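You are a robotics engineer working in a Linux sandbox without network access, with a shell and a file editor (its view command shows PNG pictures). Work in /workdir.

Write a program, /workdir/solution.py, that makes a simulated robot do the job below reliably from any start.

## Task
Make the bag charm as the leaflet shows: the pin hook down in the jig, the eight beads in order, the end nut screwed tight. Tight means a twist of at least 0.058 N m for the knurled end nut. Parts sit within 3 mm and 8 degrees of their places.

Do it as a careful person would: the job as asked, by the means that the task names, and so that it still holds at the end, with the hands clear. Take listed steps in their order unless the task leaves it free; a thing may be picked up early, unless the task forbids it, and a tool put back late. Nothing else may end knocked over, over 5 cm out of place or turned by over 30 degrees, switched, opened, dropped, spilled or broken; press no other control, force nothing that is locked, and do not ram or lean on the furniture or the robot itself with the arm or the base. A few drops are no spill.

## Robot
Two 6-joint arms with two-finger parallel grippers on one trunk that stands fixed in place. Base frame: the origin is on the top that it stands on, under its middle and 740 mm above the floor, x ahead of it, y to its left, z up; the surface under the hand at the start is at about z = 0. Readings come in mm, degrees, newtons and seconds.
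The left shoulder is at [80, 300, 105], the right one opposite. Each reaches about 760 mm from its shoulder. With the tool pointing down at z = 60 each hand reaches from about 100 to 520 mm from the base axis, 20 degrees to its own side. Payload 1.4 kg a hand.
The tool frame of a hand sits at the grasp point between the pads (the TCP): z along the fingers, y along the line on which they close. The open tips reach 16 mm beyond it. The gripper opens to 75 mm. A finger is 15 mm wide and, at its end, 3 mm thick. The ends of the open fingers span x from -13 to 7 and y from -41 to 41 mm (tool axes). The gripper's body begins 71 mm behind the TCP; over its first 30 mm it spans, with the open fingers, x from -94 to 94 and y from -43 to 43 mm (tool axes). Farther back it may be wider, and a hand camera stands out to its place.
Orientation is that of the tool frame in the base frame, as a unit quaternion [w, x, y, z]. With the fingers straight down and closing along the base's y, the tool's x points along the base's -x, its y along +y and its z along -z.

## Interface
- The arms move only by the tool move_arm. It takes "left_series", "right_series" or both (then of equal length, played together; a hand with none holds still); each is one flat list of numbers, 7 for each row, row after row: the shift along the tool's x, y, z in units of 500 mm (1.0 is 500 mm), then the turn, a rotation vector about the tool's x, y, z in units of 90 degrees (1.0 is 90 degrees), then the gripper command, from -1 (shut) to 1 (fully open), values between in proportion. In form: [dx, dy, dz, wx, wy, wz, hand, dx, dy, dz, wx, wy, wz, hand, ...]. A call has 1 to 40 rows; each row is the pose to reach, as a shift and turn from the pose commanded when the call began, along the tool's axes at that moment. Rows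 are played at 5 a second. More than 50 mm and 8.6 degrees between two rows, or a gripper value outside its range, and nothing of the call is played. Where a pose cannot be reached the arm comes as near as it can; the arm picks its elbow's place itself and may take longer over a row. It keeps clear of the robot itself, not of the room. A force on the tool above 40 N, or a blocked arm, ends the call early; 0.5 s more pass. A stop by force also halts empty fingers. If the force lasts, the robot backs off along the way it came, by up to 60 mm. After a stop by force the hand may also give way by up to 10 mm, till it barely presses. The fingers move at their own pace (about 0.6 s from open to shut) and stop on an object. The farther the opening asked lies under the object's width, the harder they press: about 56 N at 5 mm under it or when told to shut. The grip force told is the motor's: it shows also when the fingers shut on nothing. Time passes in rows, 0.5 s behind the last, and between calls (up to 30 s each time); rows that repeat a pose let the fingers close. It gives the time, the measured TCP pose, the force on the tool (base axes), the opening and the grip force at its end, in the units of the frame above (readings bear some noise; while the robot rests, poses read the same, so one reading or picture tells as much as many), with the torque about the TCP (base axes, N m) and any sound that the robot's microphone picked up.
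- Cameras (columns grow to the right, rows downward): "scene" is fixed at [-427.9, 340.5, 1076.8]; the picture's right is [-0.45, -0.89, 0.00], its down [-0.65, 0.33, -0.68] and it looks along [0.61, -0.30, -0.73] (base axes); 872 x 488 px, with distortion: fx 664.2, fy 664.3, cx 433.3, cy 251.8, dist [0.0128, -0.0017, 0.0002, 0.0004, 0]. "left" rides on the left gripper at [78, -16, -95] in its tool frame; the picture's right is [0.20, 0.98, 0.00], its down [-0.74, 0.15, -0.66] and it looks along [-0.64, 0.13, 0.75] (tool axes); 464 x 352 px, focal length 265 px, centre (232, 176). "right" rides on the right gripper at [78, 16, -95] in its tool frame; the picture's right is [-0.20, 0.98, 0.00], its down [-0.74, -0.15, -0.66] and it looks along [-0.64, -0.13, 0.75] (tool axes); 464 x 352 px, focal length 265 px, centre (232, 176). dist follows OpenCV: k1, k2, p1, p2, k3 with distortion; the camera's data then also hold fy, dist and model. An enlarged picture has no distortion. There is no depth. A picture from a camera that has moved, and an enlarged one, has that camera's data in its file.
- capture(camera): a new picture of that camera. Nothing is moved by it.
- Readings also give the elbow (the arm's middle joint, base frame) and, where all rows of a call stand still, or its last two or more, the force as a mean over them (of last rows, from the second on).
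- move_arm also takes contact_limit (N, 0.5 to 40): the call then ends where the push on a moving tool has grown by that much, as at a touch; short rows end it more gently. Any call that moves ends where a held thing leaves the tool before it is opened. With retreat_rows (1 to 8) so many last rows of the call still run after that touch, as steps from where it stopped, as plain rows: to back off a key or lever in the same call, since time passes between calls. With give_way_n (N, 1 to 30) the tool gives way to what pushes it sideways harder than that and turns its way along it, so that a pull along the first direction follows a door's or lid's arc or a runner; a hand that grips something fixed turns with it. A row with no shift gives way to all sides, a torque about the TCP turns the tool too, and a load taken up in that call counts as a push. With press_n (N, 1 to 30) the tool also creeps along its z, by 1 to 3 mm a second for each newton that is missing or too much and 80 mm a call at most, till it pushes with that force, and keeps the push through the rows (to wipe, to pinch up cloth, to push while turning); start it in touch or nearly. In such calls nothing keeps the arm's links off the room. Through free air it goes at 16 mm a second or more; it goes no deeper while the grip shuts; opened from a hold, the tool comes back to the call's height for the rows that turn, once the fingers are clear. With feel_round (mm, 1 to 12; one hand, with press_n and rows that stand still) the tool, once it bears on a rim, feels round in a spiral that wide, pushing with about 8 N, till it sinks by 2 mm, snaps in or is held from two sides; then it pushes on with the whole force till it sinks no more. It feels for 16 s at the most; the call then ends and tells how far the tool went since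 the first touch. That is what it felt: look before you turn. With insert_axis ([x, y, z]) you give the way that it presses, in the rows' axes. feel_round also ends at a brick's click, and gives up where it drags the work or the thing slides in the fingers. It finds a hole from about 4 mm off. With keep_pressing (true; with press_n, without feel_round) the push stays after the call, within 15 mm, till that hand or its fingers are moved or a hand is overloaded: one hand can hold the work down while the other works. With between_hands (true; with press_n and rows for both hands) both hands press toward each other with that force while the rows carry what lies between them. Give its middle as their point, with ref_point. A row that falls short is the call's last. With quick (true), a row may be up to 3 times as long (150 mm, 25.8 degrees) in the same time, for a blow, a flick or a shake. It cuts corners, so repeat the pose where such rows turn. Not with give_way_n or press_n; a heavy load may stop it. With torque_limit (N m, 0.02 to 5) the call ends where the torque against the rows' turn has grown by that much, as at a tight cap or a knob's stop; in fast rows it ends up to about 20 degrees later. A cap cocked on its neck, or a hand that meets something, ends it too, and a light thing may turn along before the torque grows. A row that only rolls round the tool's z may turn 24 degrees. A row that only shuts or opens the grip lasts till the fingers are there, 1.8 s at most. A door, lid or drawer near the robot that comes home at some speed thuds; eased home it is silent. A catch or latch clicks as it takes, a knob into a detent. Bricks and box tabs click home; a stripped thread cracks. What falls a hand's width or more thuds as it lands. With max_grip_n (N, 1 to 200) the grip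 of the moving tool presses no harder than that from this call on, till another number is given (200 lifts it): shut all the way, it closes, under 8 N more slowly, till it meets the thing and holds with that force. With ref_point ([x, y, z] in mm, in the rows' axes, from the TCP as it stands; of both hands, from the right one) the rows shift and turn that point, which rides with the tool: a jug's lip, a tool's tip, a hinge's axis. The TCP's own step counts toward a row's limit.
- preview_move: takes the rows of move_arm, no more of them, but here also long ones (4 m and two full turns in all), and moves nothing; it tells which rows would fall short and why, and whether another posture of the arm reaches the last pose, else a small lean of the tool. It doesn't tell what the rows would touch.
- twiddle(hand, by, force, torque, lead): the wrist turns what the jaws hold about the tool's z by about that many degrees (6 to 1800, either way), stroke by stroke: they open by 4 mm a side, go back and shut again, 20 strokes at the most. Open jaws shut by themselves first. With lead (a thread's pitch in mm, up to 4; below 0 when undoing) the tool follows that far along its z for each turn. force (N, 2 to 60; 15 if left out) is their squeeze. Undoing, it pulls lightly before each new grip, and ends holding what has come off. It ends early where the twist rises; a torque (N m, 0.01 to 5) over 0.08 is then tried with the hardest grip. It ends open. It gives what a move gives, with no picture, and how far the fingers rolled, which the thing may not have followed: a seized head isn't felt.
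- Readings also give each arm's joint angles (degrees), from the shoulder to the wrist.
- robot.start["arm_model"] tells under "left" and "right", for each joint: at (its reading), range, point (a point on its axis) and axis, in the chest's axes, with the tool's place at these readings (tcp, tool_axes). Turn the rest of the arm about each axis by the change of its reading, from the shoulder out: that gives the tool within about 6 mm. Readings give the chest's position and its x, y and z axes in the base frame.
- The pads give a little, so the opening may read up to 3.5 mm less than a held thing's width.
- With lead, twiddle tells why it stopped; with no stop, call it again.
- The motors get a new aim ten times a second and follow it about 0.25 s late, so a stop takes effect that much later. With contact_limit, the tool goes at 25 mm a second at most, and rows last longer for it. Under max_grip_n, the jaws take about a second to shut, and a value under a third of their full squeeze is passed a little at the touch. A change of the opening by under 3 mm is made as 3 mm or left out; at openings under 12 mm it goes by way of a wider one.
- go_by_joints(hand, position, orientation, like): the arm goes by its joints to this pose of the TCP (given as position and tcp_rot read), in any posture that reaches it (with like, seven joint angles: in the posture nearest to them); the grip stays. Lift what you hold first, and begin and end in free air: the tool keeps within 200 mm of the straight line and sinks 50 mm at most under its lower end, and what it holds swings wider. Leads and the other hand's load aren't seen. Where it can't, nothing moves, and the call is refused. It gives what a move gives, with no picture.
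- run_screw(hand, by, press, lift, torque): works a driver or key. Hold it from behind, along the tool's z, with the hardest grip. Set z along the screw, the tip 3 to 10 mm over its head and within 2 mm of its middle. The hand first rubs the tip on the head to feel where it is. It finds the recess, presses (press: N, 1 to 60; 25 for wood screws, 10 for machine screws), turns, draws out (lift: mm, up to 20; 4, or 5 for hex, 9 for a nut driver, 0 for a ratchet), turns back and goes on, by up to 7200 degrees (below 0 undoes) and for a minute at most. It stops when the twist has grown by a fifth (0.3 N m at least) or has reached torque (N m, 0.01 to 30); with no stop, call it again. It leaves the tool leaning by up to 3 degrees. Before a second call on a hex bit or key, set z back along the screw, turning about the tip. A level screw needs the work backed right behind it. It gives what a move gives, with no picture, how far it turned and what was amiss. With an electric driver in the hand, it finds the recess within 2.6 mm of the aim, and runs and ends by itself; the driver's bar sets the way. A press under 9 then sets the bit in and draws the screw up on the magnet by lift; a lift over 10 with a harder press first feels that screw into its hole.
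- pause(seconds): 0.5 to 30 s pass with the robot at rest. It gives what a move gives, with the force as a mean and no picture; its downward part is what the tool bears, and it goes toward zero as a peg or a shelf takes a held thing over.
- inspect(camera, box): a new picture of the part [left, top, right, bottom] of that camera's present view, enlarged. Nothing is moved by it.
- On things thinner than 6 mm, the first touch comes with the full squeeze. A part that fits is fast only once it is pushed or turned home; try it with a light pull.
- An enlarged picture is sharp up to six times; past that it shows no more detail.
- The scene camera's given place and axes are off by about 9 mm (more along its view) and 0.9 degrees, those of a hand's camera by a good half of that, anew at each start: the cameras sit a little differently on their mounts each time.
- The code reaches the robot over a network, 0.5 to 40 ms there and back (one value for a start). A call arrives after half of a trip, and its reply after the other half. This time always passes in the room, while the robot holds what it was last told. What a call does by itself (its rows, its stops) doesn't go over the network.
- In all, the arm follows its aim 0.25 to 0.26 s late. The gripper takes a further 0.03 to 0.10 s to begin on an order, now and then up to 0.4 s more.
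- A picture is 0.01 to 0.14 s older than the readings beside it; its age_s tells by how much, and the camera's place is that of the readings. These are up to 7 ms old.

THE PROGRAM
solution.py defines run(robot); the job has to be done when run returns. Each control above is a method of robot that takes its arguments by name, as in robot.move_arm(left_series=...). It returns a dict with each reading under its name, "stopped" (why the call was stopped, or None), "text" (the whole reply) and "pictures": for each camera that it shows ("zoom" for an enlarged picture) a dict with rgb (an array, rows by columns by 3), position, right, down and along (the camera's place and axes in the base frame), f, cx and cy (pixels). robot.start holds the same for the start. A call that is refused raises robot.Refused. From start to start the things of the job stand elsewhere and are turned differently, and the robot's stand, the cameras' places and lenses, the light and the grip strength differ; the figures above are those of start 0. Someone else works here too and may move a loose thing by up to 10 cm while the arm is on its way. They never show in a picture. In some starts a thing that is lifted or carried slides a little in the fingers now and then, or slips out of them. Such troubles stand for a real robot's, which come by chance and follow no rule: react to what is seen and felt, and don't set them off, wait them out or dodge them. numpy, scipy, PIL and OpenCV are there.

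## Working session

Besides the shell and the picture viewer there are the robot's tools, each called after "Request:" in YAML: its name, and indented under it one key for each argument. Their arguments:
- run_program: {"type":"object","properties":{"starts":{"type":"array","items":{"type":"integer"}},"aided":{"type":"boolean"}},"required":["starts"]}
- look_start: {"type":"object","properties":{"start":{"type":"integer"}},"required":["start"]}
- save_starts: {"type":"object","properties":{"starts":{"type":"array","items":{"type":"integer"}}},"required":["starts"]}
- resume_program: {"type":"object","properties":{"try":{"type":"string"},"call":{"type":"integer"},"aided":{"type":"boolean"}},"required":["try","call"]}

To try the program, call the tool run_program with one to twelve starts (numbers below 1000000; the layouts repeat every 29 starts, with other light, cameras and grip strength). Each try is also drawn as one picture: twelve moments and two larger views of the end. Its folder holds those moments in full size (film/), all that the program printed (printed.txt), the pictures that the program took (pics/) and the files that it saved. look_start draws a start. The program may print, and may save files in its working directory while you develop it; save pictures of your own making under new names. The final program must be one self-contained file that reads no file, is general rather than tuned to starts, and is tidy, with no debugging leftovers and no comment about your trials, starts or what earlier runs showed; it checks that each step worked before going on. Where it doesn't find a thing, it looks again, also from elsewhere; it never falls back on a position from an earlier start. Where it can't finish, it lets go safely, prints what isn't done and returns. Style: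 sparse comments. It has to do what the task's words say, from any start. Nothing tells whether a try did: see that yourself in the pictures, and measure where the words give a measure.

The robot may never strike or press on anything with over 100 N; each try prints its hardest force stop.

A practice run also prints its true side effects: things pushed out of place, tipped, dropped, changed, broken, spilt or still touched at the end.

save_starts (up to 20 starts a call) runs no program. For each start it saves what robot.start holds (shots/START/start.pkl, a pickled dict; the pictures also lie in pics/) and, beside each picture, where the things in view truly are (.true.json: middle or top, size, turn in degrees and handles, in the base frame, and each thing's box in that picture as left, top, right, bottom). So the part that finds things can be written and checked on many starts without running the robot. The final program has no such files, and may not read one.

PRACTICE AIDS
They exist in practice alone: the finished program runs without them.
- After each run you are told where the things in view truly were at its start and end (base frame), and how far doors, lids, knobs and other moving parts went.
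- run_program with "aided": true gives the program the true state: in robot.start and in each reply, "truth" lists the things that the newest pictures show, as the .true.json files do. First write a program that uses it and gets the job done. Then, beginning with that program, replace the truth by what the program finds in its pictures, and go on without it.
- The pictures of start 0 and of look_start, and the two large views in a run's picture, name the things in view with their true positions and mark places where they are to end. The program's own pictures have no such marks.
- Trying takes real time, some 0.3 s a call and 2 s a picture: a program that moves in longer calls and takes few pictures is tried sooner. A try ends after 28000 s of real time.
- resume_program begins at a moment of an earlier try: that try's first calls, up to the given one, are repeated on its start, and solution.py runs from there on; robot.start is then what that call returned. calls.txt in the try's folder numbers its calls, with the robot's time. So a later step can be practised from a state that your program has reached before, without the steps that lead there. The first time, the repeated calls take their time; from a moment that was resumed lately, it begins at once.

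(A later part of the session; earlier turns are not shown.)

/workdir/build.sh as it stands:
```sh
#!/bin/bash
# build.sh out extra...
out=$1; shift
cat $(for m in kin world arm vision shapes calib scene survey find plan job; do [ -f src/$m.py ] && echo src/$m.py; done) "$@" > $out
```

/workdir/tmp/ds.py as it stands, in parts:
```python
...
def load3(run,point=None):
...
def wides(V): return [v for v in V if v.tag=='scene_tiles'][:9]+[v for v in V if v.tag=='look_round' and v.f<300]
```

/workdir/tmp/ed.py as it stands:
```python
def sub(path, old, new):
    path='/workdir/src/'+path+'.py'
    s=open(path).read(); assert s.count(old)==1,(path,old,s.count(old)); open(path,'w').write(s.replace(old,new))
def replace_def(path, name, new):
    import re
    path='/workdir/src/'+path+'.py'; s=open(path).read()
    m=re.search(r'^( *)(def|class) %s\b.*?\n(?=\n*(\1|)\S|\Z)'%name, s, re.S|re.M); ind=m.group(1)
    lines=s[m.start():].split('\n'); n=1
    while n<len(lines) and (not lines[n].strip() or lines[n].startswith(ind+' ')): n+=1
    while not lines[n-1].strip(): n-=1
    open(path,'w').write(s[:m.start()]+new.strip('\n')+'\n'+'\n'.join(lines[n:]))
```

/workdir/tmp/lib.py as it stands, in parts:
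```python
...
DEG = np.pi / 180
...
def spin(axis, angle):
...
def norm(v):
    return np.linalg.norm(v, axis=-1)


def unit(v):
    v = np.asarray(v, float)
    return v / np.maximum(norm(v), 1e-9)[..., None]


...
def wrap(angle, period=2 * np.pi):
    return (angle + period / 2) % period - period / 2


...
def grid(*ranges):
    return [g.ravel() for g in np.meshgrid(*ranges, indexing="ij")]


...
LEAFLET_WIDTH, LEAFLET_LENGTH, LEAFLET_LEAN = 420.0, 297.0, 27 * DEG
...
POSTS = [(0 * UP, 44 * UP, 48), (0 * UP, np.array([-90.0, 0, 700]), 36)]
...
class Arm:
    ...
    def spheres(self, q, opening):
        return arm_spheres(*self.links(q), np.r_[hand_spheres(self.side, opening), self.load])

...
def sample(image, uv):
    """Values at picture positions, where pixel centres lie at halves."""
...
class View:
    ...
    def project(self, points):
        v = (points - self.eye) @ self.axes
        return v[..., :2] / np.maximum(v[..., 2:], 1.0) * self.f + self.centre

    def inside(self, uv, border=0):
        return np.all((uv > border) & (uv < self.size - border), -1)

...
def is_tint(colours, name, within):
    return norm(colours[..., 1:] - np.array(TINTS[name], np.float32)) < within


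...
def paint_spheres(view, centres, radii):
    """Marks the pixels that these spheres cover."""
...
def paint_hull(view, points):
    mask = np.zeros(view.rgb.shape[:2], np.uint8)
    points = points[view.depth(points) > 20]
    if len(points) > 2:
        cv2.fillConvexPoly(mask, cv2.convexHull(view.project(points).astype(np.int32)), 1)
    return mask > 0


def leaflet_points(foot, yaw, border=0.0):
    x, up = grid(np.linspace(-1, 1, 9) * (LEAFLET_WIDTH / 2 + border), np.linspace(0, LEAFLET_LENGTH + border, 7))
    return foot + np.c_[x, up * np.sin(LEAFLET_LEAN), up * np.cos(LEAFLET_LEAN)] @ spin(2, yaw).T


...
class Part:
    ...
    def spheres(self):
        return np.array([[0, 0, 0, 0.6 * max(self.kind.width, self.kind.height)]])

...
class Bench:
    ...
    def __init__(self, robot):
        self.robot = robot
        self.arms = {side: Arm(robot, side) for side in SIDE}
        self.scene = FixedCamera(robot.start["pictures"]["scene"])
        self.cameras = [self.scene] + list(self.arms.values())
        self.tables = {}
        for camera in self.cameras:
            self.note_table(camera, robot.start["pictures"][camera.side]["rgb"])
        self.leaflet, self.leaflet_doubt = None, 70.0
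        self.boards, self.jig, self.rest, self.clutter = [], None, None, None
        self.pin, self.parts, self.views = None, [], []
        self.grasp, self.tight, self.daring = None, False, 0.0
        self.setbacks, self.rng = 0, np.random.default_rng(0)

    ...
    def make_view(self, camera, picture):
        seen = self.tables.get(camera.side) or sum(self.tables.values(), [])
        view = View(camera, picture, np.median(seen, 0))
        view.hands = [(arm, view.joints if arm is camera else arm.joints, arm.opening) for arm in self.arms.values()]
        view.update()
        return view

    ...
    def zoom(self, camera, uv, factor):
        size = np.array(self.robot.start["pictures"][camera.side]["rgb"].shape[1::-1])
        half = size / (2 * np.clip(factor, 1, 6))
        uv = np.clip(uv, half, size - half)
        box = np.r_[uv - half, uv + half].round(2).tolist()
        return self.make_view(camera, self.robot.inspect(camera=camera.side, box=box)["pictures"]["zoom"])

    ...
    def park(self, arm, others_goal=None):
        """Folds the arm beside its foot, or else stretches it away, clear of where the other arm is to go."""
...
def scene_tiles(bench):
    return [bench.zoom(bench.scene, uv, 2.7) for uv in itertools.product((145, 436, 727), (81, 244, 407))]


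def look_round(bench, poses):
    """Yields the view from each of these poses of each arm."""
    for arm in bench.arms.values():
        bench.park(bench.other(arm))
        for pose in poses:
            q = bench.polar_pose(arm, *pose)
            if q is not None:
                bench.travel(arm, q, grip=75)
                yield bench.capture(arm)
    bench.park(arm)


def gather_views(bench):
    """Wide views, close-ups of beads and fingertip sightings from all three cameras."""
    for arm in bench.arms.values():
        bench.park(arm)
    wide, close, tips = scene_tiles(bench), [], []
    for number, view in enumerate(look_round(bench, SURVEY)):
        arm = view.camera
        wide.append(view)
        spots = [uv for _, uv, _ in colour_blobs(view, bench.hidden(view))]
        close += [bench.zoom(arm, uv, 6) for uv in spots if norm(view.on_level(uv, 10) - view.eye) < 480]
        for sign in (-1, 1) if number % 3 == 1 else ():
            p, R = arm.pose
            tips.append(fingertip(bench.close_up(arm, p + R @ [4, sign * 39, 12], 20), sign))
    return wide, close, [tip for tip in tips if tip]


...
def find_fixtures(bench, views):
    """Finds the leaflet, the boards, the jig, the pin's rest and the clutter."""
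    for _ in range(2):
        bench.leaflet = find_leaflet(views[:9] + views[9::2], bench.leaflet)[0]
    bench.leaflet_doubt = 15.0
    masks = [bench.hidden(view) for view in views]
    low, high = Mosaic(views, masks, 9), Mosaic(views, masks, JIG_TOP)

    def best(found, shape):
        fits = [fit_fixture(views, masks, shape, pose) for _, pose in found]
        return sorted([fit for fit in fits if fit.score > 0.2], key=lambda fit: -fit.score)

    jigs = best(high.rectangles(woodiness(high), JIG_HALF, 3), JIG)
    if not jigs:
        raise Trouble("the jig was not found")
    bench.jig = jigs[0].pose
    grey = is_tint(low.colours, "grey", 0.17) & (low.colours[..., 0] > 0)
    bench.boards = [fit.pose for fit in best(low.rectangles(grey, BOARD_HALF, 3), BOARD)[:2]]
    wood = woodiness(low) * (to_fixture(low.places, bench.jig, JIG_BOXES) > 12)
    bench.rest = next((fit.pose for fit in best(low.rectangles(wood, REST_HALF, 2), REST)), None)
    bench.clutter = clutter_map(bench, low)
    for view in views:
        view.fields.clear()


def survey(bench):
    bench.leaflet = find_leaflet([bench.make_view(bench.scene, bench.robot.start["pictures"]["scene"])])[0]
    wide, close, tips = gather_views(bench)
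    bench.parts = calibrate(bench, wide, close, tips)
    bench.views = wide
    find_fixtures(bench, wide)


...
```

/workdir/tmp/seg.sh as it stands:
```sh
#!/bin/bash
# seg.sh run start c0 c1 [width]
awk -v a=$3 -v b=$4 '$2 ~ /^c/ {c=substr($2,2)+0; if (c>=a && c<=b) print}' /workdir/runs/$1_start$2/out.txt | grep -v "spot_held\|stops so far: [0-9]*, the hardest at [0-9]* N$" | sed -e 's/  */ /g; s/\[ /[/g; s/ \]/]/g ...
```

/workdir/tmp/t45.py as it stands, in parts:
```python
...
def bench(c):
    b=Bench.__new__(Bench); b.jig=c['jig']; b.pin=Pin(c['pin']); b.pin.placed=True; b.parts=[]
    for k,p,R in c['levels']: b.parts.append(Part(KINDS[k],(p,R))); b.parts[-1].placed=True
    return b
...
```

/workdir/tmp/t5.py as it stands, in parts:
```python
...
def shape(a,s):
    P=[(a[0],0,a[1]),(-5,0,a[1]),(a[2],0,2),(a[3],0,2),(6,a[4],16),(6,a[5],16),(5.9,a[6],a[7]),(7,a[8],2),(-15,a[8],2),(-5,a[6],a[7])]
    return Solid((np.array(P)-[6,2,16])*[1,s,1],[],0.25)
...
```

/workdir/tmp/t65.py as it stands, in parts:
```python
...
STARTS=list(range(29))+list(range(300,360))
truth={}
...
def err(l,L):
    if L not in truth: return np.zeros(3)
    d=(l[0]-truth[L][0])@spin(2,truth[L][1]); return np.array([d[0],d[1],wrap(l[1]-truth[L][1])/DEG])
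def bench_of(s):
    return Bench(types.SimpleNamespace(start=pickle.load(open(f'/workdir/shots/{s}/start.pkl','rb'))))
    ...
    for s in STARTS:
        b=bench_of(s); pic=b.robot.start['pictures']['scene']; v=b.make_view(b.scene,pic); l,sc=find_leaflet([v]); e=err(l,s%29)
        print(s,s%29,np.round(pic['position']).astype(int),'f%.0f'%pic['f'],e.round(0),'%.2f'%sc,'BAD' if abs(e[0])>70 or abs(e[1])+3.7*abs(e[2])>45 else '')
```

View /workdir/tmp/o.png

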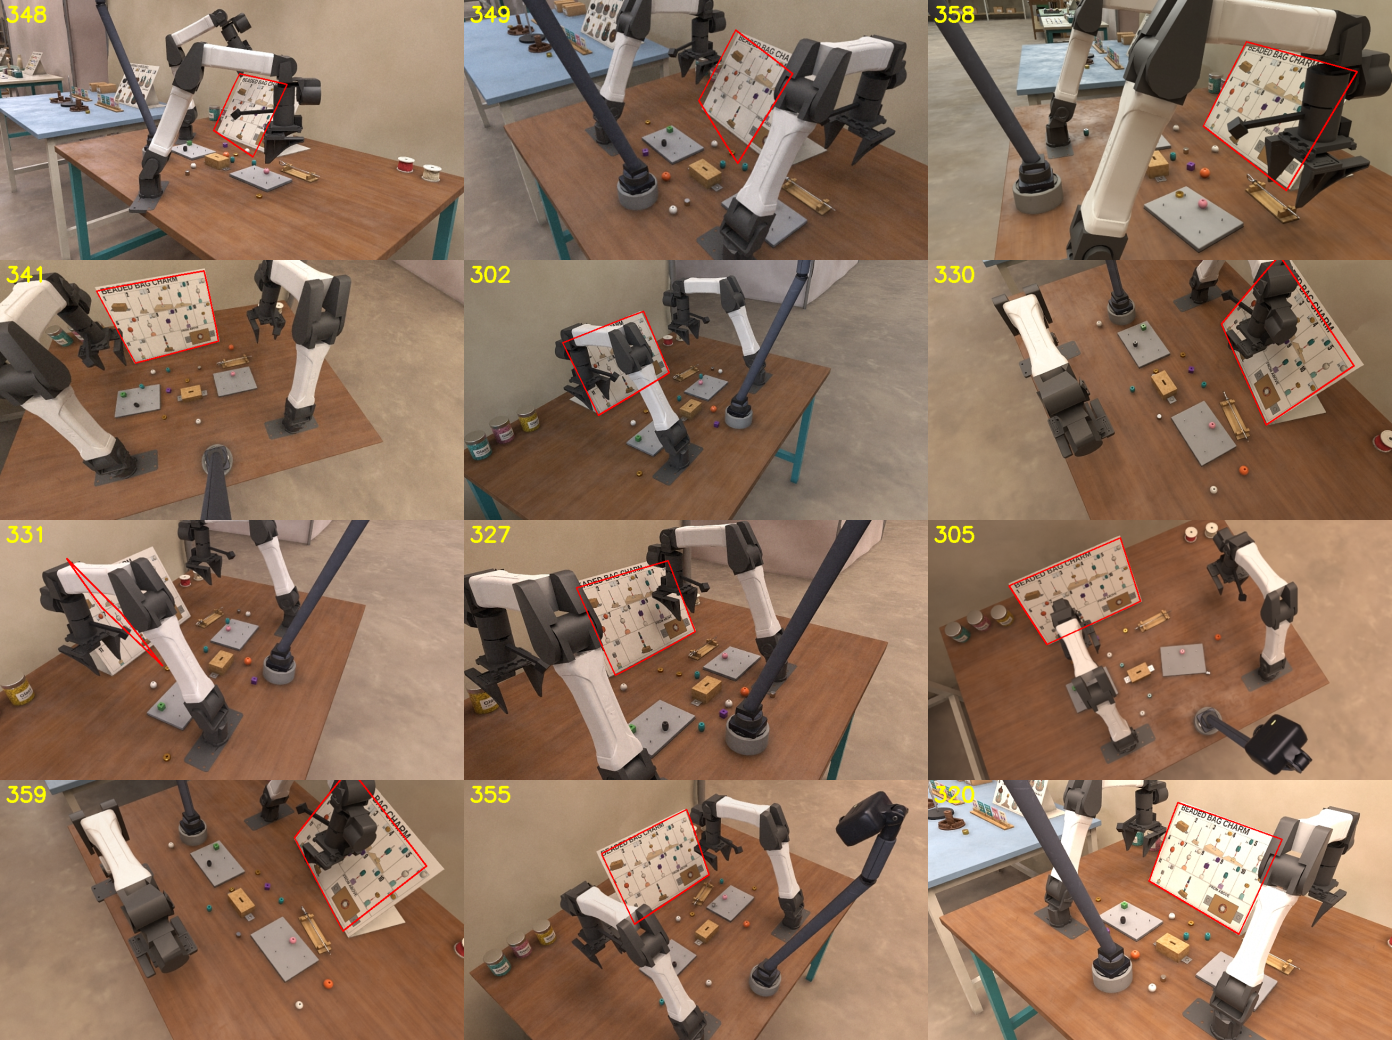

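```bash
cd /workdir; export OMP_NUM_THREADS=1 OPENBLAS_NUM_THREADS=1; sed -n 1,102p src/vision.py; sed -n 157,212p src/vision.py; cat src/calib.py
```

```text
# ---------------------------------------------------------------- pictures

# log(red / green) and log(blue / green), less those of the table top
TINTS = {"table": (0, 0), "grey": (-0.29, 0.26), "wood": (-0.12, -0.17), "gold": (-0.05, -0.5),
         "orange": (0.41, -0.33), "teal": (-1.1, 0.31), "purple": (0.14, 0.97), "pink": (0.1, 0.41),
         "green": (-0.79, -0.2)}


def log_colours(rgb):
    """Brightness and two colour ratios, as logarithms."""
    r, g, b = np.moveaxis(np.log(np.asarray(rgb, np.float32) + 4), -1, 0)
    return np.stack([(r + g + b) / 3, r - g, b - g], -1)


def table_colour(rgb):
    colours = log_colours(cv2.blur(rgb, (3, 3))[::2, ::2]).reshape(-1, 3)
    middle = np.array([4.55, 0.37, -0.35])
    for spread in (0.2, 0.12, 0.08):
        near = (norm(colours[:, 1:] - middle[1:]) < spread) & (colours[:, 0] > 3.8)
        if near.mean() < 0.04:
            return None
        middle = np.median(colours[near], 0)
    return middle


def sample(image, uv):
    """Values at picture positions, where pixel centres lie at halves."""
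    at = (np.reshape(uv, (-1, 2)) - 0.5).astype(np.float32)
    rows = -(-len(at) // 1000)
    padded = np.resize(at, (rows, 1000, 2))
    values = cv2.remap(image, padded, None, cv2.INTER_LINEAR, borderMode=cv2.BORDER_REPLICATE)
    return values.reshape(rows * 1000, -1)[:len(at)].reshape(np.shape(uv)[:-1] + image.shape[2:])


class FixedCamera:
    USUAL, SPREAD = np.zeros(6), np.r_[7.0, 7.0, 16.0, [0.8 * DEG] * 3]
    side, joints = "scene", np.zeros(6)

    def __init__(self, picture):
        self.errors = np.zeros(6)
        self.given = np.array(picture["position"]), picture_axes(picture)

    def picture_joints(self, picture):
        return self.joints

    def camera_pose(self, joints, errors=None):
        errors = self.errors if errors is None else errors
        batch = np.shape(joints)[:-1]
        return (np.broadcast_to(self.given[0] + self.given[1] @ errors[:3], batch + (3,)),
                np.broadcast_to(self.given[1] @ turn(errors[3:]), batch + (3, 3)))


class View:
    """A picture, with the pose of its camera by the present calibration."""

    def __init__(self, camera, picture, table):
        self.camera, self.table = camera, table
        self.rgb = np.ascontiguousarray(picture["rgb"])
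        self.f, self.centre = picture["f"], np.array([picture["cx"], picture["cy"]])
        self.size = np.array(self.rgb.shape[1::-1])
        self.joints = camera.picture_joints(picture)
        self.hands, self.fields = [], {}
        self.update()

    def update(self):
        self.eye, self.axes = self.camera.camera_pose(self.joints)
        self.tools = [(arm.pose_at(q), opening) for arm, q, opening in self.hands]

    def slide(self, by):
        self.eye = self.eye + by
        self.tools = [((p + by * (hand[0] is self.camera), R), opening)
                      for hand, ((p, R), opening) in zip(self.hands, self.tools)]

    def covered(self, points):
        hidden = np.zeros(len(points), bool)
        for pose, opening in self.tools:
            if norm(pose[0] - points[0]) < norm(self.eye - points[0]) + 50:
                hidden |= behind_fingers(self.eye, points, pose, opening)
        return hidden

    def colours(self, blur=0.7):
        return log_colours(cv2.GaussianBlur(self.rgb.astype(np.float32), (0, 0), blur)) - self.table.astype(np.float32)

    def depth(self, points):
        return (points - self.eye) @ self.axes[:, 2]

    def project(self, points):
        v = (points - self.eye) @ self.axes
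        return v[..., :2] / np.maximum(v[..., 2:], 1.0) * self.f + self.centre

    def inside(self, uv, border=0):
        return np.all((uv > border) & (uv < self.size - border), -1)

    def ray(self, uv):
        v = (np.asarray(uv) - self.centre) / self.f
        return unit(v @ self.axes[:, :2].T + self.axes[:, 2])

    def on_level(self, uv, z):
        ray = self.ray(uv)
        return self.eye + ray * ((z - self.eye[2]) / np.minimum(ray[..., 2], -1e-3))[..., None]
def paint_spheres(view, centres, radii):
    """Marks the pixels that these spheres cover."""
    mask = np.zeros(view.rgb.shape[:2], np.uint8)
    for centre, radius, depth in zip(centres, radii, view.depth(centres)):
        if depth > radius + 25:
            ball = centre + radius * unit(np.array(list(itertools.product((-1, 0, 1), repeat=3))))
            cv2.fillConvexPoly(mask, cv2.convexHull(view.project(ball).astype(np.int32)), 1)
    return mask > 0


def paint_hull(view, points):
    mask = np.zeros(view.rgb.shape[:2], np.uint8)
    points = points[view.depth(points) > 20]
    if len(points) > 2:
        cv2.fillConvexPoly(mask, cv2.convexHull(view.project(points).astype(np.int32)), 1)
    return mask > 0


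def leaflet_points(foot, yaw, border=0.0):
    x, up = grid(np.linspace(-1, 1, 9) * (LEAFLET_WIDTH / 2 + border), np.linspace(0, LEAFLET_LENGTH + border, 7))
    return foot + np.c_[x, up * np.sin(LEAFLET_LEAN), up * np.cos(LEAFLET_LEAN)] @ spin(2, yaw).T


# tint, tolerance, range of brightness and radius of the beads that stand out by colour
BLOBS = {"teal": ("teal", 0.55, -1.3, 2, 9.5), "purple": ("purple", 0.42, -1.3, 2, 11.0),
         "orange": ("orange", 0.24, -0.7, 2, 12.8), "pink": ("pink", 0.19, -0.2, 2, 10.3),
         "green": ("green", 0.38, -1.0, 2, 11.0), "white": ("grey", 0.17, 0.25, 2, 10.3),
         "gold": ("gold", 0.23, -0.2, 2, 8.5), "black": ("grey", 0.25, -3, -0.4, 10.0)}


def bead_coloured(colours, name):
    tint, within, dimmest, brightest, _ = BLOBS[name]
    return is_tint(colours, tint, within) & (colours[..., 0] > dimmest) & (colours[..., 0] < brightest)


def colour_blobs(view, hidden):
    """Bead-sized round patches of each bead colour: kind and picture position."""
    colours = view.colours()
    found = []
    for kind, (*_, radius) in BLOBS.items():
        mask = bead_coloured(colours, kind)
        for outline in cv2.findContours(mask.astype(np.uint8), cv2.RETR_EXTERNAL, cv2.CHAIN_APPROX_NONE)[0]:
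            moments = cv2.moments(cv2.convexHull(outline))
            if moments["m00"] < 12 or cv2.contourArea(outline) < 0.6 * moments["m00"]:
                continue
            uv = np.array([moments["m10"], moments["m01"]]) / moments["m00"] + 0.5
            place, ray = view.on_level(uv, 10), view.ray(uv)
            expected = radius * view.f / view.depth(place) / np.sqrt(ray @ view.axes[:, 2])
            size = (np.sqrt(moments["m00"] / np.pi) + 0.5) / expected
            spread = np.linalg.eigvalsh([[moments["mu20"], moments["mu11"]], [moments["mu11"], moments["mu02"]]])
            if (ray[2] < -0.3 and 0.62 < size < 1.35 and spread[1] < 3.5 * spread[0]
                    and view.inside(uv, expected) and not hidden[int(uv[1]), int(uv[0])]):
                found.append((kind, uv, size))
    return found




# ------------------------------------------------------------- calibration

class Mark:
    """A thing at rest that the cameras are calibrated on: x, y, z and yaw."""

    def __init__(self, place, yaw=0.0, level=None, doubt=6.0):
        self.state = np.r_[place, yaw]
        self.level, self.doubt = place[2] if level is None else level, doubt

    @property
    def pose(self):
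        return self.state[:3], spin(2, self.state[3])


class Sighting:
    """The direction, and perhaps the distance, at which a camera saw a point of a mark."""

    def __init__(self, view, mark, uv, blur, point=(0, 0, 0), distance=None):
        self.camera, self.joints, self.mark, self.point = view.camera, view.joints, mark, point
        self.direction = view.ray(uv) @ view.axes
        self.noise = np.hypot(blur / view.f, 0.0006)
        self.distance = distance


def damped(off):
    """Misfit vectors, shortened where they are too long to be trusted."""
    size = norm(off)[..., None] + 1e-9
    return (off * np.sqrt(4 * np.log1p(size ** 2 / 4)) / size).ravel()


def adjust(cameras, sightings, tips=()):
    """Fits the cameras' and joints' errors and the marks' places to all sightings.

    The points of the sightings in tips are fingertips, in the tool's axes.
    """
    marks = list(dict.fromkeys(s.mark for s in sightings))
    ends = np.cumsum([0] + [len(camera.errors) for camera in cameras])
    usual, spread = (np.concatenate([getattr(camera, name) for camera in cameras]) for name in ("USUAL", "SPREAD"))
    groups = [[s for s in sightings if s.camera is camera] for camera in cameras]
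    sightings = sum(groups, [])
    joints = [np.reshape([s.joints for s in group], (-1, 6)) for group in groups]
    index = np.array([marks.index(s.mark) for s in sightings])
    point, direction, noise = (np.array([getattr(s, name) for s in sightings], float) for name in ("point", "direction", "noise"))
    distance = np.array([s.distance or np.inf for s in sightings])
    first = np.array([mark.state for mark in marks])
    level, doubt = np.array([(mark.level, mark.doubt) for mark in marks]).T
    cache = {}

    def misfits(x):
        errors = np.split(usual + x[:ends[-1]] * spread, ends[1:-1])
        for camera, q, e in zip(cameras, joints, errors):
            if camera not in cache or np.any(cache[camera][0] != e):
                cache[camera] = (e, *camera.camera_pose(q, e))
        eye, axes = (np.concatenate([cache[camera][k] for camera in cameras]) for k in (1, 2))
        states = first + x[ends[-1]:].reshape(-1, 4) * [1, 1, 1, 0.02]
        world = states[index, :3] + np.einsum("nij,nj->ni", spin(2, states[index, 3]), point)
        seen = np.einsum("ni,nij->nj", world - eye, axes)
        off = np.c_[np.cross(unit(seen), direction) / noise[:, None], (norm(seen) / distance - np.isfinite(distance)) / 0.012]
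        mounts = {arm: arm.camera_in_tool(errors[cameras.index(arm)]) for arm in {s.camera for s in tips}}
        aside = [np.cross(unit((s.point - mounts[s.camera][0]) @ mounts[s.camera][1]), s.direction) / s.noise for s in tips]
        return np.concatenate([damped(off), damped(np.reshape(aside, (-1, 3))), x[:ends[-1]], x[ends[-1]:] / 200,
                               (states[:, 2] - level) / doubt])

    x = np.r_[(np.concatenate([camera.errors for camera in cameras]) - usual) / spread, np.zeros(first.size)]
    result = least_squares(misfits, x, max_nfev=30, xtol=1e-4, ftol=1e-4)
    for camera, e in zip(cameras, np.split(usual + result.x[:ends[-1]] * spread, ends[1:-1])):
        camera.errors = e
    for mark, state in zip(marks, first + result.x[ends[-1]:].reshape(-1, 4) * [1, 1, 1, 0.02]):
        mark.state = state
    for s, off in zip(sightings, result.fun[:4 * len(sightings)].reshape(-1, 4)):
        s.misfit = off


def clusters(places, radius, count):
    """Index lists of the biggest groups of places that lie within radius of one of them."""
    near = norm(places[:, None, :2] - places[None, :, :2]) < radius
    groups = []
    while near.any() and len(groups) < count:
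        members = np.flatnonzero(near[near.sum(1).argmax()])
        groups.append(members)
        near[:, members] = near[members] = False
    return groups


def rest_level(kind, z):
    """The height of a standing part's middle, on the table or on a board, whichever is nearer z."""
    return kind.height / 2 + BOARD_TOP * (z > kind.height / 2 + BOARD_TOP / 2)


def calibrate_roughly(cameras, blobs, tips):
    """Calibrates on colour blobs (view, kind's name, position); gives the beads as (kind, mark)."""
    beads = []
    for radius, blur, names in ((70, 4.0, ("purple", "orange", "pink", "green")), (28, 1.5, BLOBS), (14, 0.7, BLOBS), (11, 0.5, BLOBS)):
        known, beads, sightings = beads, [], []
        for name in names:
            kind, seen = KINDS[name], [(view, uv) for view, n, uv in blobs if n == name]
            for view, _ in seen:
                view.update()
            places = np.reshape([view.on_level(uv, kind.height / 2 + 5) for view, uv in seen], (-1, 3))
            for members in clusters(places, radius, kind.count):
                mark = Mark(np.median(places[members], 0))
                for other, before in known:
                    if other is kind and radius < 20 and norm(before.state[:2] - mark.state[:2]) < 12:
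                        mark.level, mark.doubt = rest_level(kind, before.state[2]), 3.0 if radius > 12 else 1.5
                if len(members) > 1:
                    beads.append((kind, mark))
                    vague = 2.5 if name in ("gold", "white") else 1
                    sightings += [Sighting(view, mark, uv, vague * blur * view.f / 265) for view, uv in (seen[i] for i in members)]
        if sightings:
            adjust(cameras, sightings, tips)
    return beads


def fingertip(view, sign):
    """A sighting of one open finger's tip in an enlarged picture of its own camera, or None."""
    arm = view.camera
    (p, R), opening = view.tools[[hand[0] for hand in view.hands].index(arm)]
    view.tools = []
    point = np.array([6, sign * (opening / 2 + 2), 16])
    tip = p + R @ point
    fit = search(view, Solid(FINGER * [1, sign, 1], [], 0.25), [(tip, R)], 14, [5, 5, 0.01] + [1e-4] * 3,
                 axes_along(unit(tip - view.eye)), grain=0.25)
    return Sighting(view, None, view.project(fit.p), 1.0, point) if fit and fit.score > 0.35 else None
```

```bash
cd /workdir; export OMP_NUM_THREADS=1 OPENBLAS_NUM_THREADS=1; PYTHONPATH=tmp python - <<'EOF'
from ed import *
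replace_def('vision','find_leaflet','''
def find_leaflet(views, masks):
    """Place and yaw of the leaflet's lower edge: printed paper with table before and beside it."""
    slope = np.array([0, np.sin(LEAFLET_LEAN), np.cos(LEAFLET_LEAN)])
    half = LEAFLET_WIDTH / 2
    x, up = grid(np.linspace(8 - half, half - 8, 11), [6, 40, 90, 150, 210, 260, 290])
    sheet = x[:, None] * X + up[:, None] * slope
    edge = np.array([x * X - 9 * Y for x in np.linspace(5 - half, half - 5, 24)])
    sides = np.array([s * (half + 9) * X + up * slope for s in (-1, 1) for up in np.linspace(0, 150, 10)])
    maps = []
    for view, mask in zip(views, masks):
        colours = view.colours()
        table = is_tint(colours, "table", 0.15) & (colours[..., 0] > -0.7)
        paper = is_tint(colours, "grey", 0.16) & (colours[..., 0] > 0.35) & ~mask
        ink = cv2.morphologyEx(colours[..., 0], cv2.MORPH_BLACKHAT, np.ones((9, 9))) > 0.25
        printed = np.minimum(cv2.blur((ink * cv2.blur(paper * 1.0, (9, 9))).astype(np.float32), (31, 31)) * 40, 1)
        maps.append([np.float32(np.where(mask & ~table, 0, image - NEUTRAL[k])) for k,image in enumerate((paper * (0.3 + printed) - 1.5 * table, table - 0.7 * paper))])

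    def scores(x, y, yaw):
        feet, axes = np.stack([x, y, 0 * x], -1)[:, None], np.swapaxes(spin(2, yaw), 1, 2)
        total = 0
        for view, (inner, outer) in zip(views, maps):
            facing = np.sum(unit(view.eye - feet[:, 0] - 150 * slope @ axes) * (np.cross(X, slope) @ axes), 1)
            for points, image, weight in ((sheet, inner, 2.0), (edge, outer, 1.0), (sides, outer, 0.7)):
                uv = view.project(feet + points @ axes)
                total = total + weight * (sample(image, uv) * view.inside(uv)).mean(1) * np.clip(3 * facing, 0, 1)
        return total

    def best(x, y, yaw, count):
        found = np.concatenate([scores(x[i:i + 4000], y[i:i + 4000], yaw[i:i + 4000]) for i in range(0, len(x), 4000)])
        return [(found[i], x[i], y[i], yaw[i]) for i in np.argsort(-found)[:count]]

    def polish(guess):
        for step in (8, 8, 4, 2):
            dx, dy, dyaw = grid(*[np.arange(-2, 3) * step] * 3)
            guess = best(guess[1] + dx, guess[2] + dy, guess[3] + dyaw / half, 1)[0]
        return guess

    x, y, yaw = grid(np.arange(100, 750, 20.0), np.arange(-500, 520, 20.0), np.arange(-200, 25, 7.5) * DEG)
    toward_robot = np.abs(wrap(np.arctan2(y, x - 200) - yaw - np.pi / 2)) < 70 * DEG
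    _, x, y, yaw = max(map(polish, best(x[toward_robot], y[toward_robot], yaw[toward_robot], 12)))
    return np.array([x, y, 0.0]), yaw
''')
replace_def('scene','hidden','''
    def robot_mask(self, view):
        """The pixels in which the robot may show."""
        mask = np.zeros(view.rgb.shape[:2], bool)
        for arm, q, opening in view.hands:
            mask |= paint_spheres(view, *arm.spheres(q, opening))
        for a, b, radius in POSTS:
            mask |= paint_spheres(view, np.linspace(a, b, int(norm(b - a) / 25) + 2), np.full(99, radius))
        if view.camera is self.scene:
            dark = cv2.blur(view.rgb[..., 0], (5, 5)) < 0.6 * np.exp(view.table[0])
            size = int(view.f / 35)
            mask |= cv2.dilate(cv2.erode(dark.astype(np.uint8), np.ones((size, size))), np.ones((2 * size,) * 2)) > 0
        return mask

    def hidden(self, view):
        return self.robot_mask(view) | paint_hull(view, leaflet_points(*self.leaflet, self.leaflet_doubt / 2))

    def note_leaflet(self, views, doubt):
        self.leaflet, self.leaflet_doubt = find_leaflet(views, [self.robot_mask(view) for view in views]), doubt
''')
EOF
./build.sh tmp/lib.py; cd tmp; cat >> t65.py <<'EOF'
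EOF
sed -i 's/^def err(l,L)/for L,t in {5:(566,75,-101.5),6:(474,72,-90),9:(466,31,-90),12:(456,33,-93),17:(550,144,-90),21:(526,-8,-102),23:(522,-16,-89)}.items(): truth[L]=(np.array([t[0],t[1],0.]),t[2]*DEG)\ndef err(l,L)/' t65.py
cat > t67.py <<'EOF'
from t65 import *
B=[]
for s in STARTS:
    b=bench_of(s); v=b.make_view(b.scene,b.robot.start['pictures']['scene']); B.append((s,v,b.robot_mask(v)))
for neutral in eval(sys.argv[1]):
    lib.NEUTRAL=neutral; E=np.array([err(find_leaflet([v],[m]),s%29) for s,v,m in B]); A=np.abs(E)
    bad=(A[:,0]>70)|(A[:,1]+3.7*A[:,2]>45)
    print(neutral,'mean',A.mean(0).round(1),'p90',np.percentile(A,90,axis=0).round(0),[(STARTS[i],*E[i].round(0).tolist()) for i in np.flatnonzero(bad)],flush=True)
EOF
(python t67.py "[(0,0),(0.3,0.2),(0.5,0.4)]" &  python t67.py "[(0.7,0.6),(0.3,0.5),(0.6,0.2)]"; wait)
```

```text
(0, 0) mean [20.3 12.1  1.6] p90 [44. 28.  3.] [(3, 75.0, -18.0, 1.0), (310, 73.0, 1.0, 0.0), (348, -40.0, -39.0, -14.0), (349, -103.0, -29.0, -15.0)]
(0.7, 0.6) mean [64.6 50.2 13.9] p90 [286. 179.  59.] [(0, -23.0, 15.0, 45.0), (11, -161.0, -604.0, -180.0), (13, 388.0, -175.0, -121.0), (22, 373.0, -221.0, -106.0), (300, 408.0, -179.0, -84.0), (301, -147.0, -652.0, -167.0), (317, 573.0, -354.0, -86.0), (319, -270.0, 102.0, 58.0), (325, 424.0, 274.0, -1.0), (330, 410.0, -272.0, -102.0), (331, -483.0, 179.0, 64.0), (350, -351.0, 195.0, 36.0), (352, -72.0, 8.0, -1.0), (359, 400.0, -296.0, -107.0)]
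(0.3, 0.2) mean [16.2 11.5  1.2] p90 [39. 24.  3.] []
(0.3, 0.5) mean [17.4 11.6  1.2] p90 [41. 24.  3.] [(320, -78.0, -3.0, -2.0)]
(0.5, 0.4) mean [17.9 11.7  1.2] p90 [41. 24.  3.] [(320, -78.0, -3.0, -2.0)]
(0.6, 0.2) mean [17.8 11.7  1.3] p90 [43. 24.  3.] [(320, -78.0, -3.0, -2.0)]
```

```bash
cd /workdir; export OMP_NUM_THREADS=1 OPENBLAS_NUM_THREADS=1; PYTHONPATH=tmp python - <<'EOF'
from ed import *
sub('vision','''        maps.append([np.float32(np.where(mask & ~table, 0, image - NEUTRAL[k])) for k,image in enumerate((paper * (0.3 + printed) - 1.5 * table, table - 0.7 * paper))])
''','''        likeness = paper * (0.3 + printed) - 1.5 * table, table - 0.7 * paper
        maps.append([np.float32(np.where(mask & ~table, 0, image - 0.25)) for image in likeness])
''')
sub('survey','''    for _ in range(2):
        bench.leaflet = find_leaflet(views[:9] + views[9::2], bench.leaflet)[0]
    bench.leaflet_doubt = 15.0
''','''    bench.note_leaflet(views, 15.0)
''')
sub('survey','''    bench.leaflet = find_leaflet([bench.make_view(bench.scene, bench.robot.start["pictures"]["scene"])])[0]
    wide, close, tips = gather_views(bench)
''','''    first = bench.zoom(bench.scene, (0, 0), 1)
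    bench.note_leaflet([first], 70.0)
    for arm in bench.arms.values():
        bench.park(arm)
    bench.note_leaflet([first, bench.zoom(bench.scene, (0, 0), 1)], 70.0)
    wide, close, tips = gather_views(bench)
''')
sub('survey','''    for arm in bench.arms.values():
        bench.park(arm)
    wide, close, tips = scene_tiles(bench), [], []
''','''    wide, close, tips = scene_tiles(bench), [], []
''')
sub('scene','self.leaflet, self.leaflet_doubt = None, 70.0','self.leaflet, self.leaflet_doubt = None, 0.0')
EOF
./build.sh tmp/lib.py; cd tmp; cat > t68.py <<'EOF'
from t65 import *
import time
for run in sys.argv[1:]:
    b,V=load3(run,'take_stock0'); W=wides(V)[:29]; L=int(run.split('_')[1])%29; old=err(b.leaflet,L); t=time.time()
    b.note_leaflet(W,15.); print(run,L,len(W),'old',old.round(0),'new',err(b.leaflet,L).round(0),'%.1f s'%(time.time()-t),flush=True)
EOF
(python t68.py 046_259 046_237 046_243 046_256 046_241 046_252 045_208 045_230 045_204 045_212 045_227 045_214 > o1.txt &  python t68.py 044_207 044_211 044_223 044_224 044_225 044_226 043_203 043_206 043_213 043_216 043_217 043_221 >o2.txt; wait); cat o1.txt o2.txt
```

```text
046_259 27 29 old [-211.    8.  -40.] new [ 5. -1.  2.] 9.5 s
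046_237 5 29 old [-1. -0.  0.] new [-1. -0.  0.] 8.9 s
046_243 11 27 old [8. 4. 0.] new [8. 4. 1.] 7.9 s
046_256 24 29 old [ 6. -2.  0.] new [ 5. -0. -1.] 8.7 s
046_241 9 29 old [ 1. -0.  0.] new [ 1. -4. -0.] 8.9 s
046_252 20 29 old [-11.  -0.   1.] new [ 1. -3.  1.] 8.0 s
045_208 5 29 old [-65.   1.  -2.] new [-1. -2.  0.] 6.9 s
045_230 27 29 old [2. 1. 2.] new [ 3. -1.  1.] 7.0 s
045_204 1 29 old [2. 0. 1.] new [ 3. -6.  0.] 9.2 s
045_212 9 29 old [ 1. -4. -1.] new [ 1. -4. -0.] 9.2 s
045_227 24 29 old [ 4. -2. -0.] new [ 4. -2. -1.] 9.1 s
045_214 11 27 old [7. 1. 0.] new [ 5.  7. -0.] 8.3 s
044_207 4 29 old [-55.   4.  -1.] new [-3.  1.  0.] 9.4 s
044_211 8 29 old [ 3. -1.  0.] new [ 3. -3.  0.] 9.0 s
044_223 20 29 old [-9. -0.  1.] new [ 3. -3.  1.] 8.5 s
044_224 21 29 old [ 0.  0. -0.] new [ 0. -2. -1.] 8.9 s
044_225 22 29 old [-3.  4. -1.] new [-4.  2. -0.] 8.5 s
044_226 23 29 old [0. 0. 0.] new [-2. -2. -1.] 8.0 s
043_203 0 28 old [8. 2. 0.] new [8. 2. 0.] 7.6 s
043_206 3 29 old [3. 4. 1.] new [5. 4. 1.] 7.1 s
043_213 10 29 old [1. 3. 0.] new [3. 3. 1.] 9.2 s
043_216 13 29 old [1. 0. 1.] new [ 0. -4.  0.] 9.5 s
043_217 14 29 old [ 79. -15.  12.] new [-10.   0.  -0.] 8.7 s
043_221 18 29 old [-0.  4. -0.] new [ 7. -3.  0.] 9.1 s
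```

```bash
cd /workdir; tmp/seg.sh 046 241 140 205 230 | grep -v "stops so far: 1, the hardest at 40 N$"; echo; tmp/seg.sh 046 237 195 240 200
```

```text
 182 c149 hunt(nut [29] None 3) -> nut@[237.7 -61.4 7.6] z[-0. 0. 1.]
 182 c149 jig [180.6 -2.17 0.06] 89.64257766270572 rest [310.57 -193.87 -0.01] teal@[419.4 -1.2 10.] z[0. 0. 1.] teal@[57.6 -87.5 10.3] z[0. 0. 1.] purple@[221. 315.7 8.4] z[0. 0. 1.] orange@[270.7 17.7 11.5] z[0. 0. 1.] pink@[234
 183 c150 TRUTH 
 183 c150 checkpoint take_stock0
 183 c150 STEP stand_pin
 197 c154 examine_pin([310.57 -193.87 21.49] [-0.01 1. -0.]) -> True
 197 c154 find_pin() -> None
 225 c154 plan(pin@[309.7 -130.9 21.5] z[0.01 -1. 0.]) -> grasp(right hp[28. 0. 29.6] axis[-0.82 0. -0.57] open19)
 234 c157 refit(pin@[309.7 -130.9 21.5] z[0.01 -1. 0.] (v125)) -> None
 235 c160 go right [308.1 -179.9 42.] err [-0.6 0.2 0.1] F [-2.0, -0.4, 0.2] open 19.2
 236 c161 refit(pin@[309. -131.3 21.7] z[0.01 -1. -0.] (v125,v126)) -> None
 238 c164 go right [308.8 -171.1 29.6] err [-0. 0.1 -0.4] F [-1.4, -0.1, 0.0] open 19.2
 239 c165 shut right 25 -> 8.3
 241 c168 take(grasp(right hp[28. 0. 29.6] axis[-0.82 0. -0.57] open19)) TROUBLE the fingers did not shut on the pin part
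 241 c168 MISHAP stand_pin the fingers did not shut on the pin part
 241 c168 STEP traced
 241 c169 let_go() -> None
 241 c169 park(left) -> None
 243 c170 park(right) -> None
 243 c170 recover() -> None
 244 c171 TRUTH 
 244 c171 checkpoint traced0
 244 c171 STEP stand_pin
 255 c176 examine_pin([309.61 -191.08 21.18] [0.01 -1. -0.]) -> True
 255 c176 find_pin() -> None
 276 c176 plan(pin@[310.2 -131.8 21.5] z[0. -1. -0.]) -> grasp(right hp[28. 0. 29.6] axis[-0.82 0. -0.57] open19)
 285 c179 refit(pin@[310.2 -131.8 21.5] z[0. -1. -0.] (v129)) -> None
 287 c182 go right [308.2 -179.8 42.2] err [-0.2 0.2 -0.1] F [1.4, 0.2, 0.0] open 18.6
 288 c183 refit(pin@[309. -131.2 21.8] z[0.01 -1. -0.] (v129,v130)) -> None
 290 c185 go right [308.9 -171.8 30.5] err [0.5 -0.3 -0.] F [-0.2, -0.4, 0.8] open 18.6
 290 c186 TEXT move_arm stops so far: 1, the hardest at 40 N | stopped in row 1 (right hand): the force on the tool passed its limit at 40 N (the readings are from after the stop); the commanded pose is now the measured one
 290 c186 take(grasp(right hp[28. 0. 29.6] axis[-0.82 0. -0.57] open19)) TROUBLE stopped in row 1 (right hand): the force on the tool passed its limit at 40 N (the readings are from after the stop); the commanded pose is now the m
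 290 c186 MISHAP stand_pin stopped in row 1 (right hand): the force on the tool passed its limit at 40 N (the readings are from after the stop); the commanded pose is now the measured one
 290 c186 STEP traced
 292 c189 let_go() -> None
 292 c189 park(left) -> None
 294 c190 park(right) -> None
 294 c190 recover() -> None
 295 c191 TRUTH 
 295 c191 checkpoint traced0
 295 c191 STEP stand_pin
 320 c200 examine_pin([309.52 -191.78 21.97] [0.01 -1. -0.]) -> True
 320 c200 find_pin() -> None
 337 c200 plan(pin@[311.6 -131.3 21.5] z[0. -1. -0.]) -> grasp(right hp[29.7 0. 27.] axis[-0.87 0. -0.5] open19)
 346 c203 refit(pin@[311.6 -131.3 21.5] z[0. -1. -0.] (v135)) -> None

 313 c201 examine_pin([427.34 -132.93 21.5] [-0.11 0.99 0.]) -> True
 313 c201 find_pin() -> None
 324 c201 plan(pin@[425.2 -68.8 21.5] z[0.11 -0.99 0.]) -> grasp(right hp[28. 0. 29.6] axis[-0.82 0. -0.57] open19)
 332 c204 refit(pin@[425.2 -68.8 21.5] z[0.11 -0.99 0.] (v170)) -> None
 334 c207 go right [432.5 -118.8 41.8] err [1. 0.2 0.3] F [-1.1, -0.9, 1.7] open 19.2
 335 c208 refit(pin@[426.9 -70.5 21.5] z[0.09 -1. -0.] (v170,v171)) -> None
 336 c211 go right [431.1 -110. 29.3] err [-0.2 0.2 -0.6] F [2.7, -0.2, -0.2] open 19.2
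 338 c212 shut right 25 -> 8.5
 339 c215 take(grasp(right hp[28. 0. 29.6] axis[-0.82 0. -0.57] open19)) TROUBLE the fingers did not shut on the pin part
 339 c215 MISHAP stand_pin the fingers did not shut on the pin part
 340 c215 STEP traced
 340 c216 let_go() -> None
 342 c217 park(left) -> None
 344 c218 park(right) -> None
 344 c218 recover() -> None
 345 c219 TRUTH 
 345 c219 checkpoint traced0
 345 c219 STEP stand_pin
 355 c224 examine_pin([432.19 -130.01 20.9] [0.09 -1. -0.]) -> True
 355 c224 find_pin() -> None
 364 c224 plan(pin@[425.4 -68.2 21.5] z[0.1 -1. 0.]) -> grasp(right hp[28. 0. 29.6] axis[-0.82 0. -0.57] open19)
 372 c227 refit(pin@[425.4 -68.2 21.5] z[0.1 -1. 0.] (v174)) -> None
 374 c230 go right [431.8 -118.8 42.] err [0.3 0.3 -0.7] F [-3.6, 0.0, -0.7] open 19.1
 374 c231 refit(pin@[427.9 -70.5 21.3] z[0.07 -1. 0.] (v174,v175)) -> None
 376 c234 go right [431.1 -109.1 30.4] err [-1.1 0.3 -0.6] F [-2.8, -0.6, 0.1] open 19.1
 377 c235 shut right 25 -> 2.3
 379 c237 take(grasp(right hp[28. 0. 29.6] axis[-0.82 0. -0.57] open19)) -> None
 384 c238 carry(grasp(right hp[28. -0. 29.3] axis[-0.82 0. -0.57] open19)) -> (arr,[281.75 99.79 33.55])
```

```bash
cd /workdir; export OMP_NUM_THREADS=1 OPENBLAS_NUM_THREADS=1; cat tmp/show.py | head -30; python tmp/show.py w464 046_241 125 126 130 135 136 ; cp tmp/o.png tmp/a.png; python tmp/show.py w464 046_237 171 175 170; python - <<'EOF'
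import cv2,numpy as np
a,b=cv2.imread('/workdir/tmp/a.png'),cv2.imread('/workdir/tmp/o.png'); w=max(a.shape[1],b.shape[1])
pad=lambda i:cv2.copyMakeBorder(i,0,0,0,w-i.shape[1],0)
cv2.imwrite('/workdir/tmp/o.png',np.vstack([pad(a),pad(b)]))
EOF
```

```text
import sys,pickle,glob,cv2,numpy as np
def render(e,w=340):
    im=cv2.imdecode(e['png'],1)[...,::-1].copy(); k=w/im.shape[1]
    im=cv2.resize(im,None,fx=k,fy=k,interpolation=cv2.INTER_AREA); s=''
    for uv,score,_ in e['marks'].values():
        for u in (uv*k).astype(int): im[max(u[1],0):u[1]+1,max(u[0],0):u[0]+1]=(0,255,0)
        s+=' %.2f'%score
    cv2.putText(im,'%d %s %s%s'%(e['n'],e['side'][0],e['tag'][:10],s[:22]),(2,12),0,.42,(0,255,255),1)
    out=np.zeros((int(w*352/464),w,3),np.uint8); h=min(len(out),len(im)); out[:h,:im.shape[1]]=im[:h,:w]; return out
def montage(ims,cols):
    while len(ims)%cols: ims.append(ims[0]*0)
    return np.vstack([np.hstack(ims[i:i+cols]) for i in range(0,len(ims),cols)])
if __name__=='__main__':
    ims=[];w=340
    for a in sys.argv[1:]:
        if a[0]=='w': w=int(a[1:])
        elif '_' in a: L=pickle.load(open(glob.glob('/workdir/runs/'+a.replace('_','_start'))[0]+'/log.pkl','rb'))['log']
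        elif a[0].isalpha(): ims+=[render(e,w) for e in L if e['tag']==a]
        elif '-' in a: i,j=map(int,a.split('-')); ims+=[render(e,w) for e in L[i:j+1]]
        else: ims.append(render(L[int(a)],w))
    cv2.imwrite('/workdir/tmp/o.png',montage(ims,min(len(ims),1380//w)))
```

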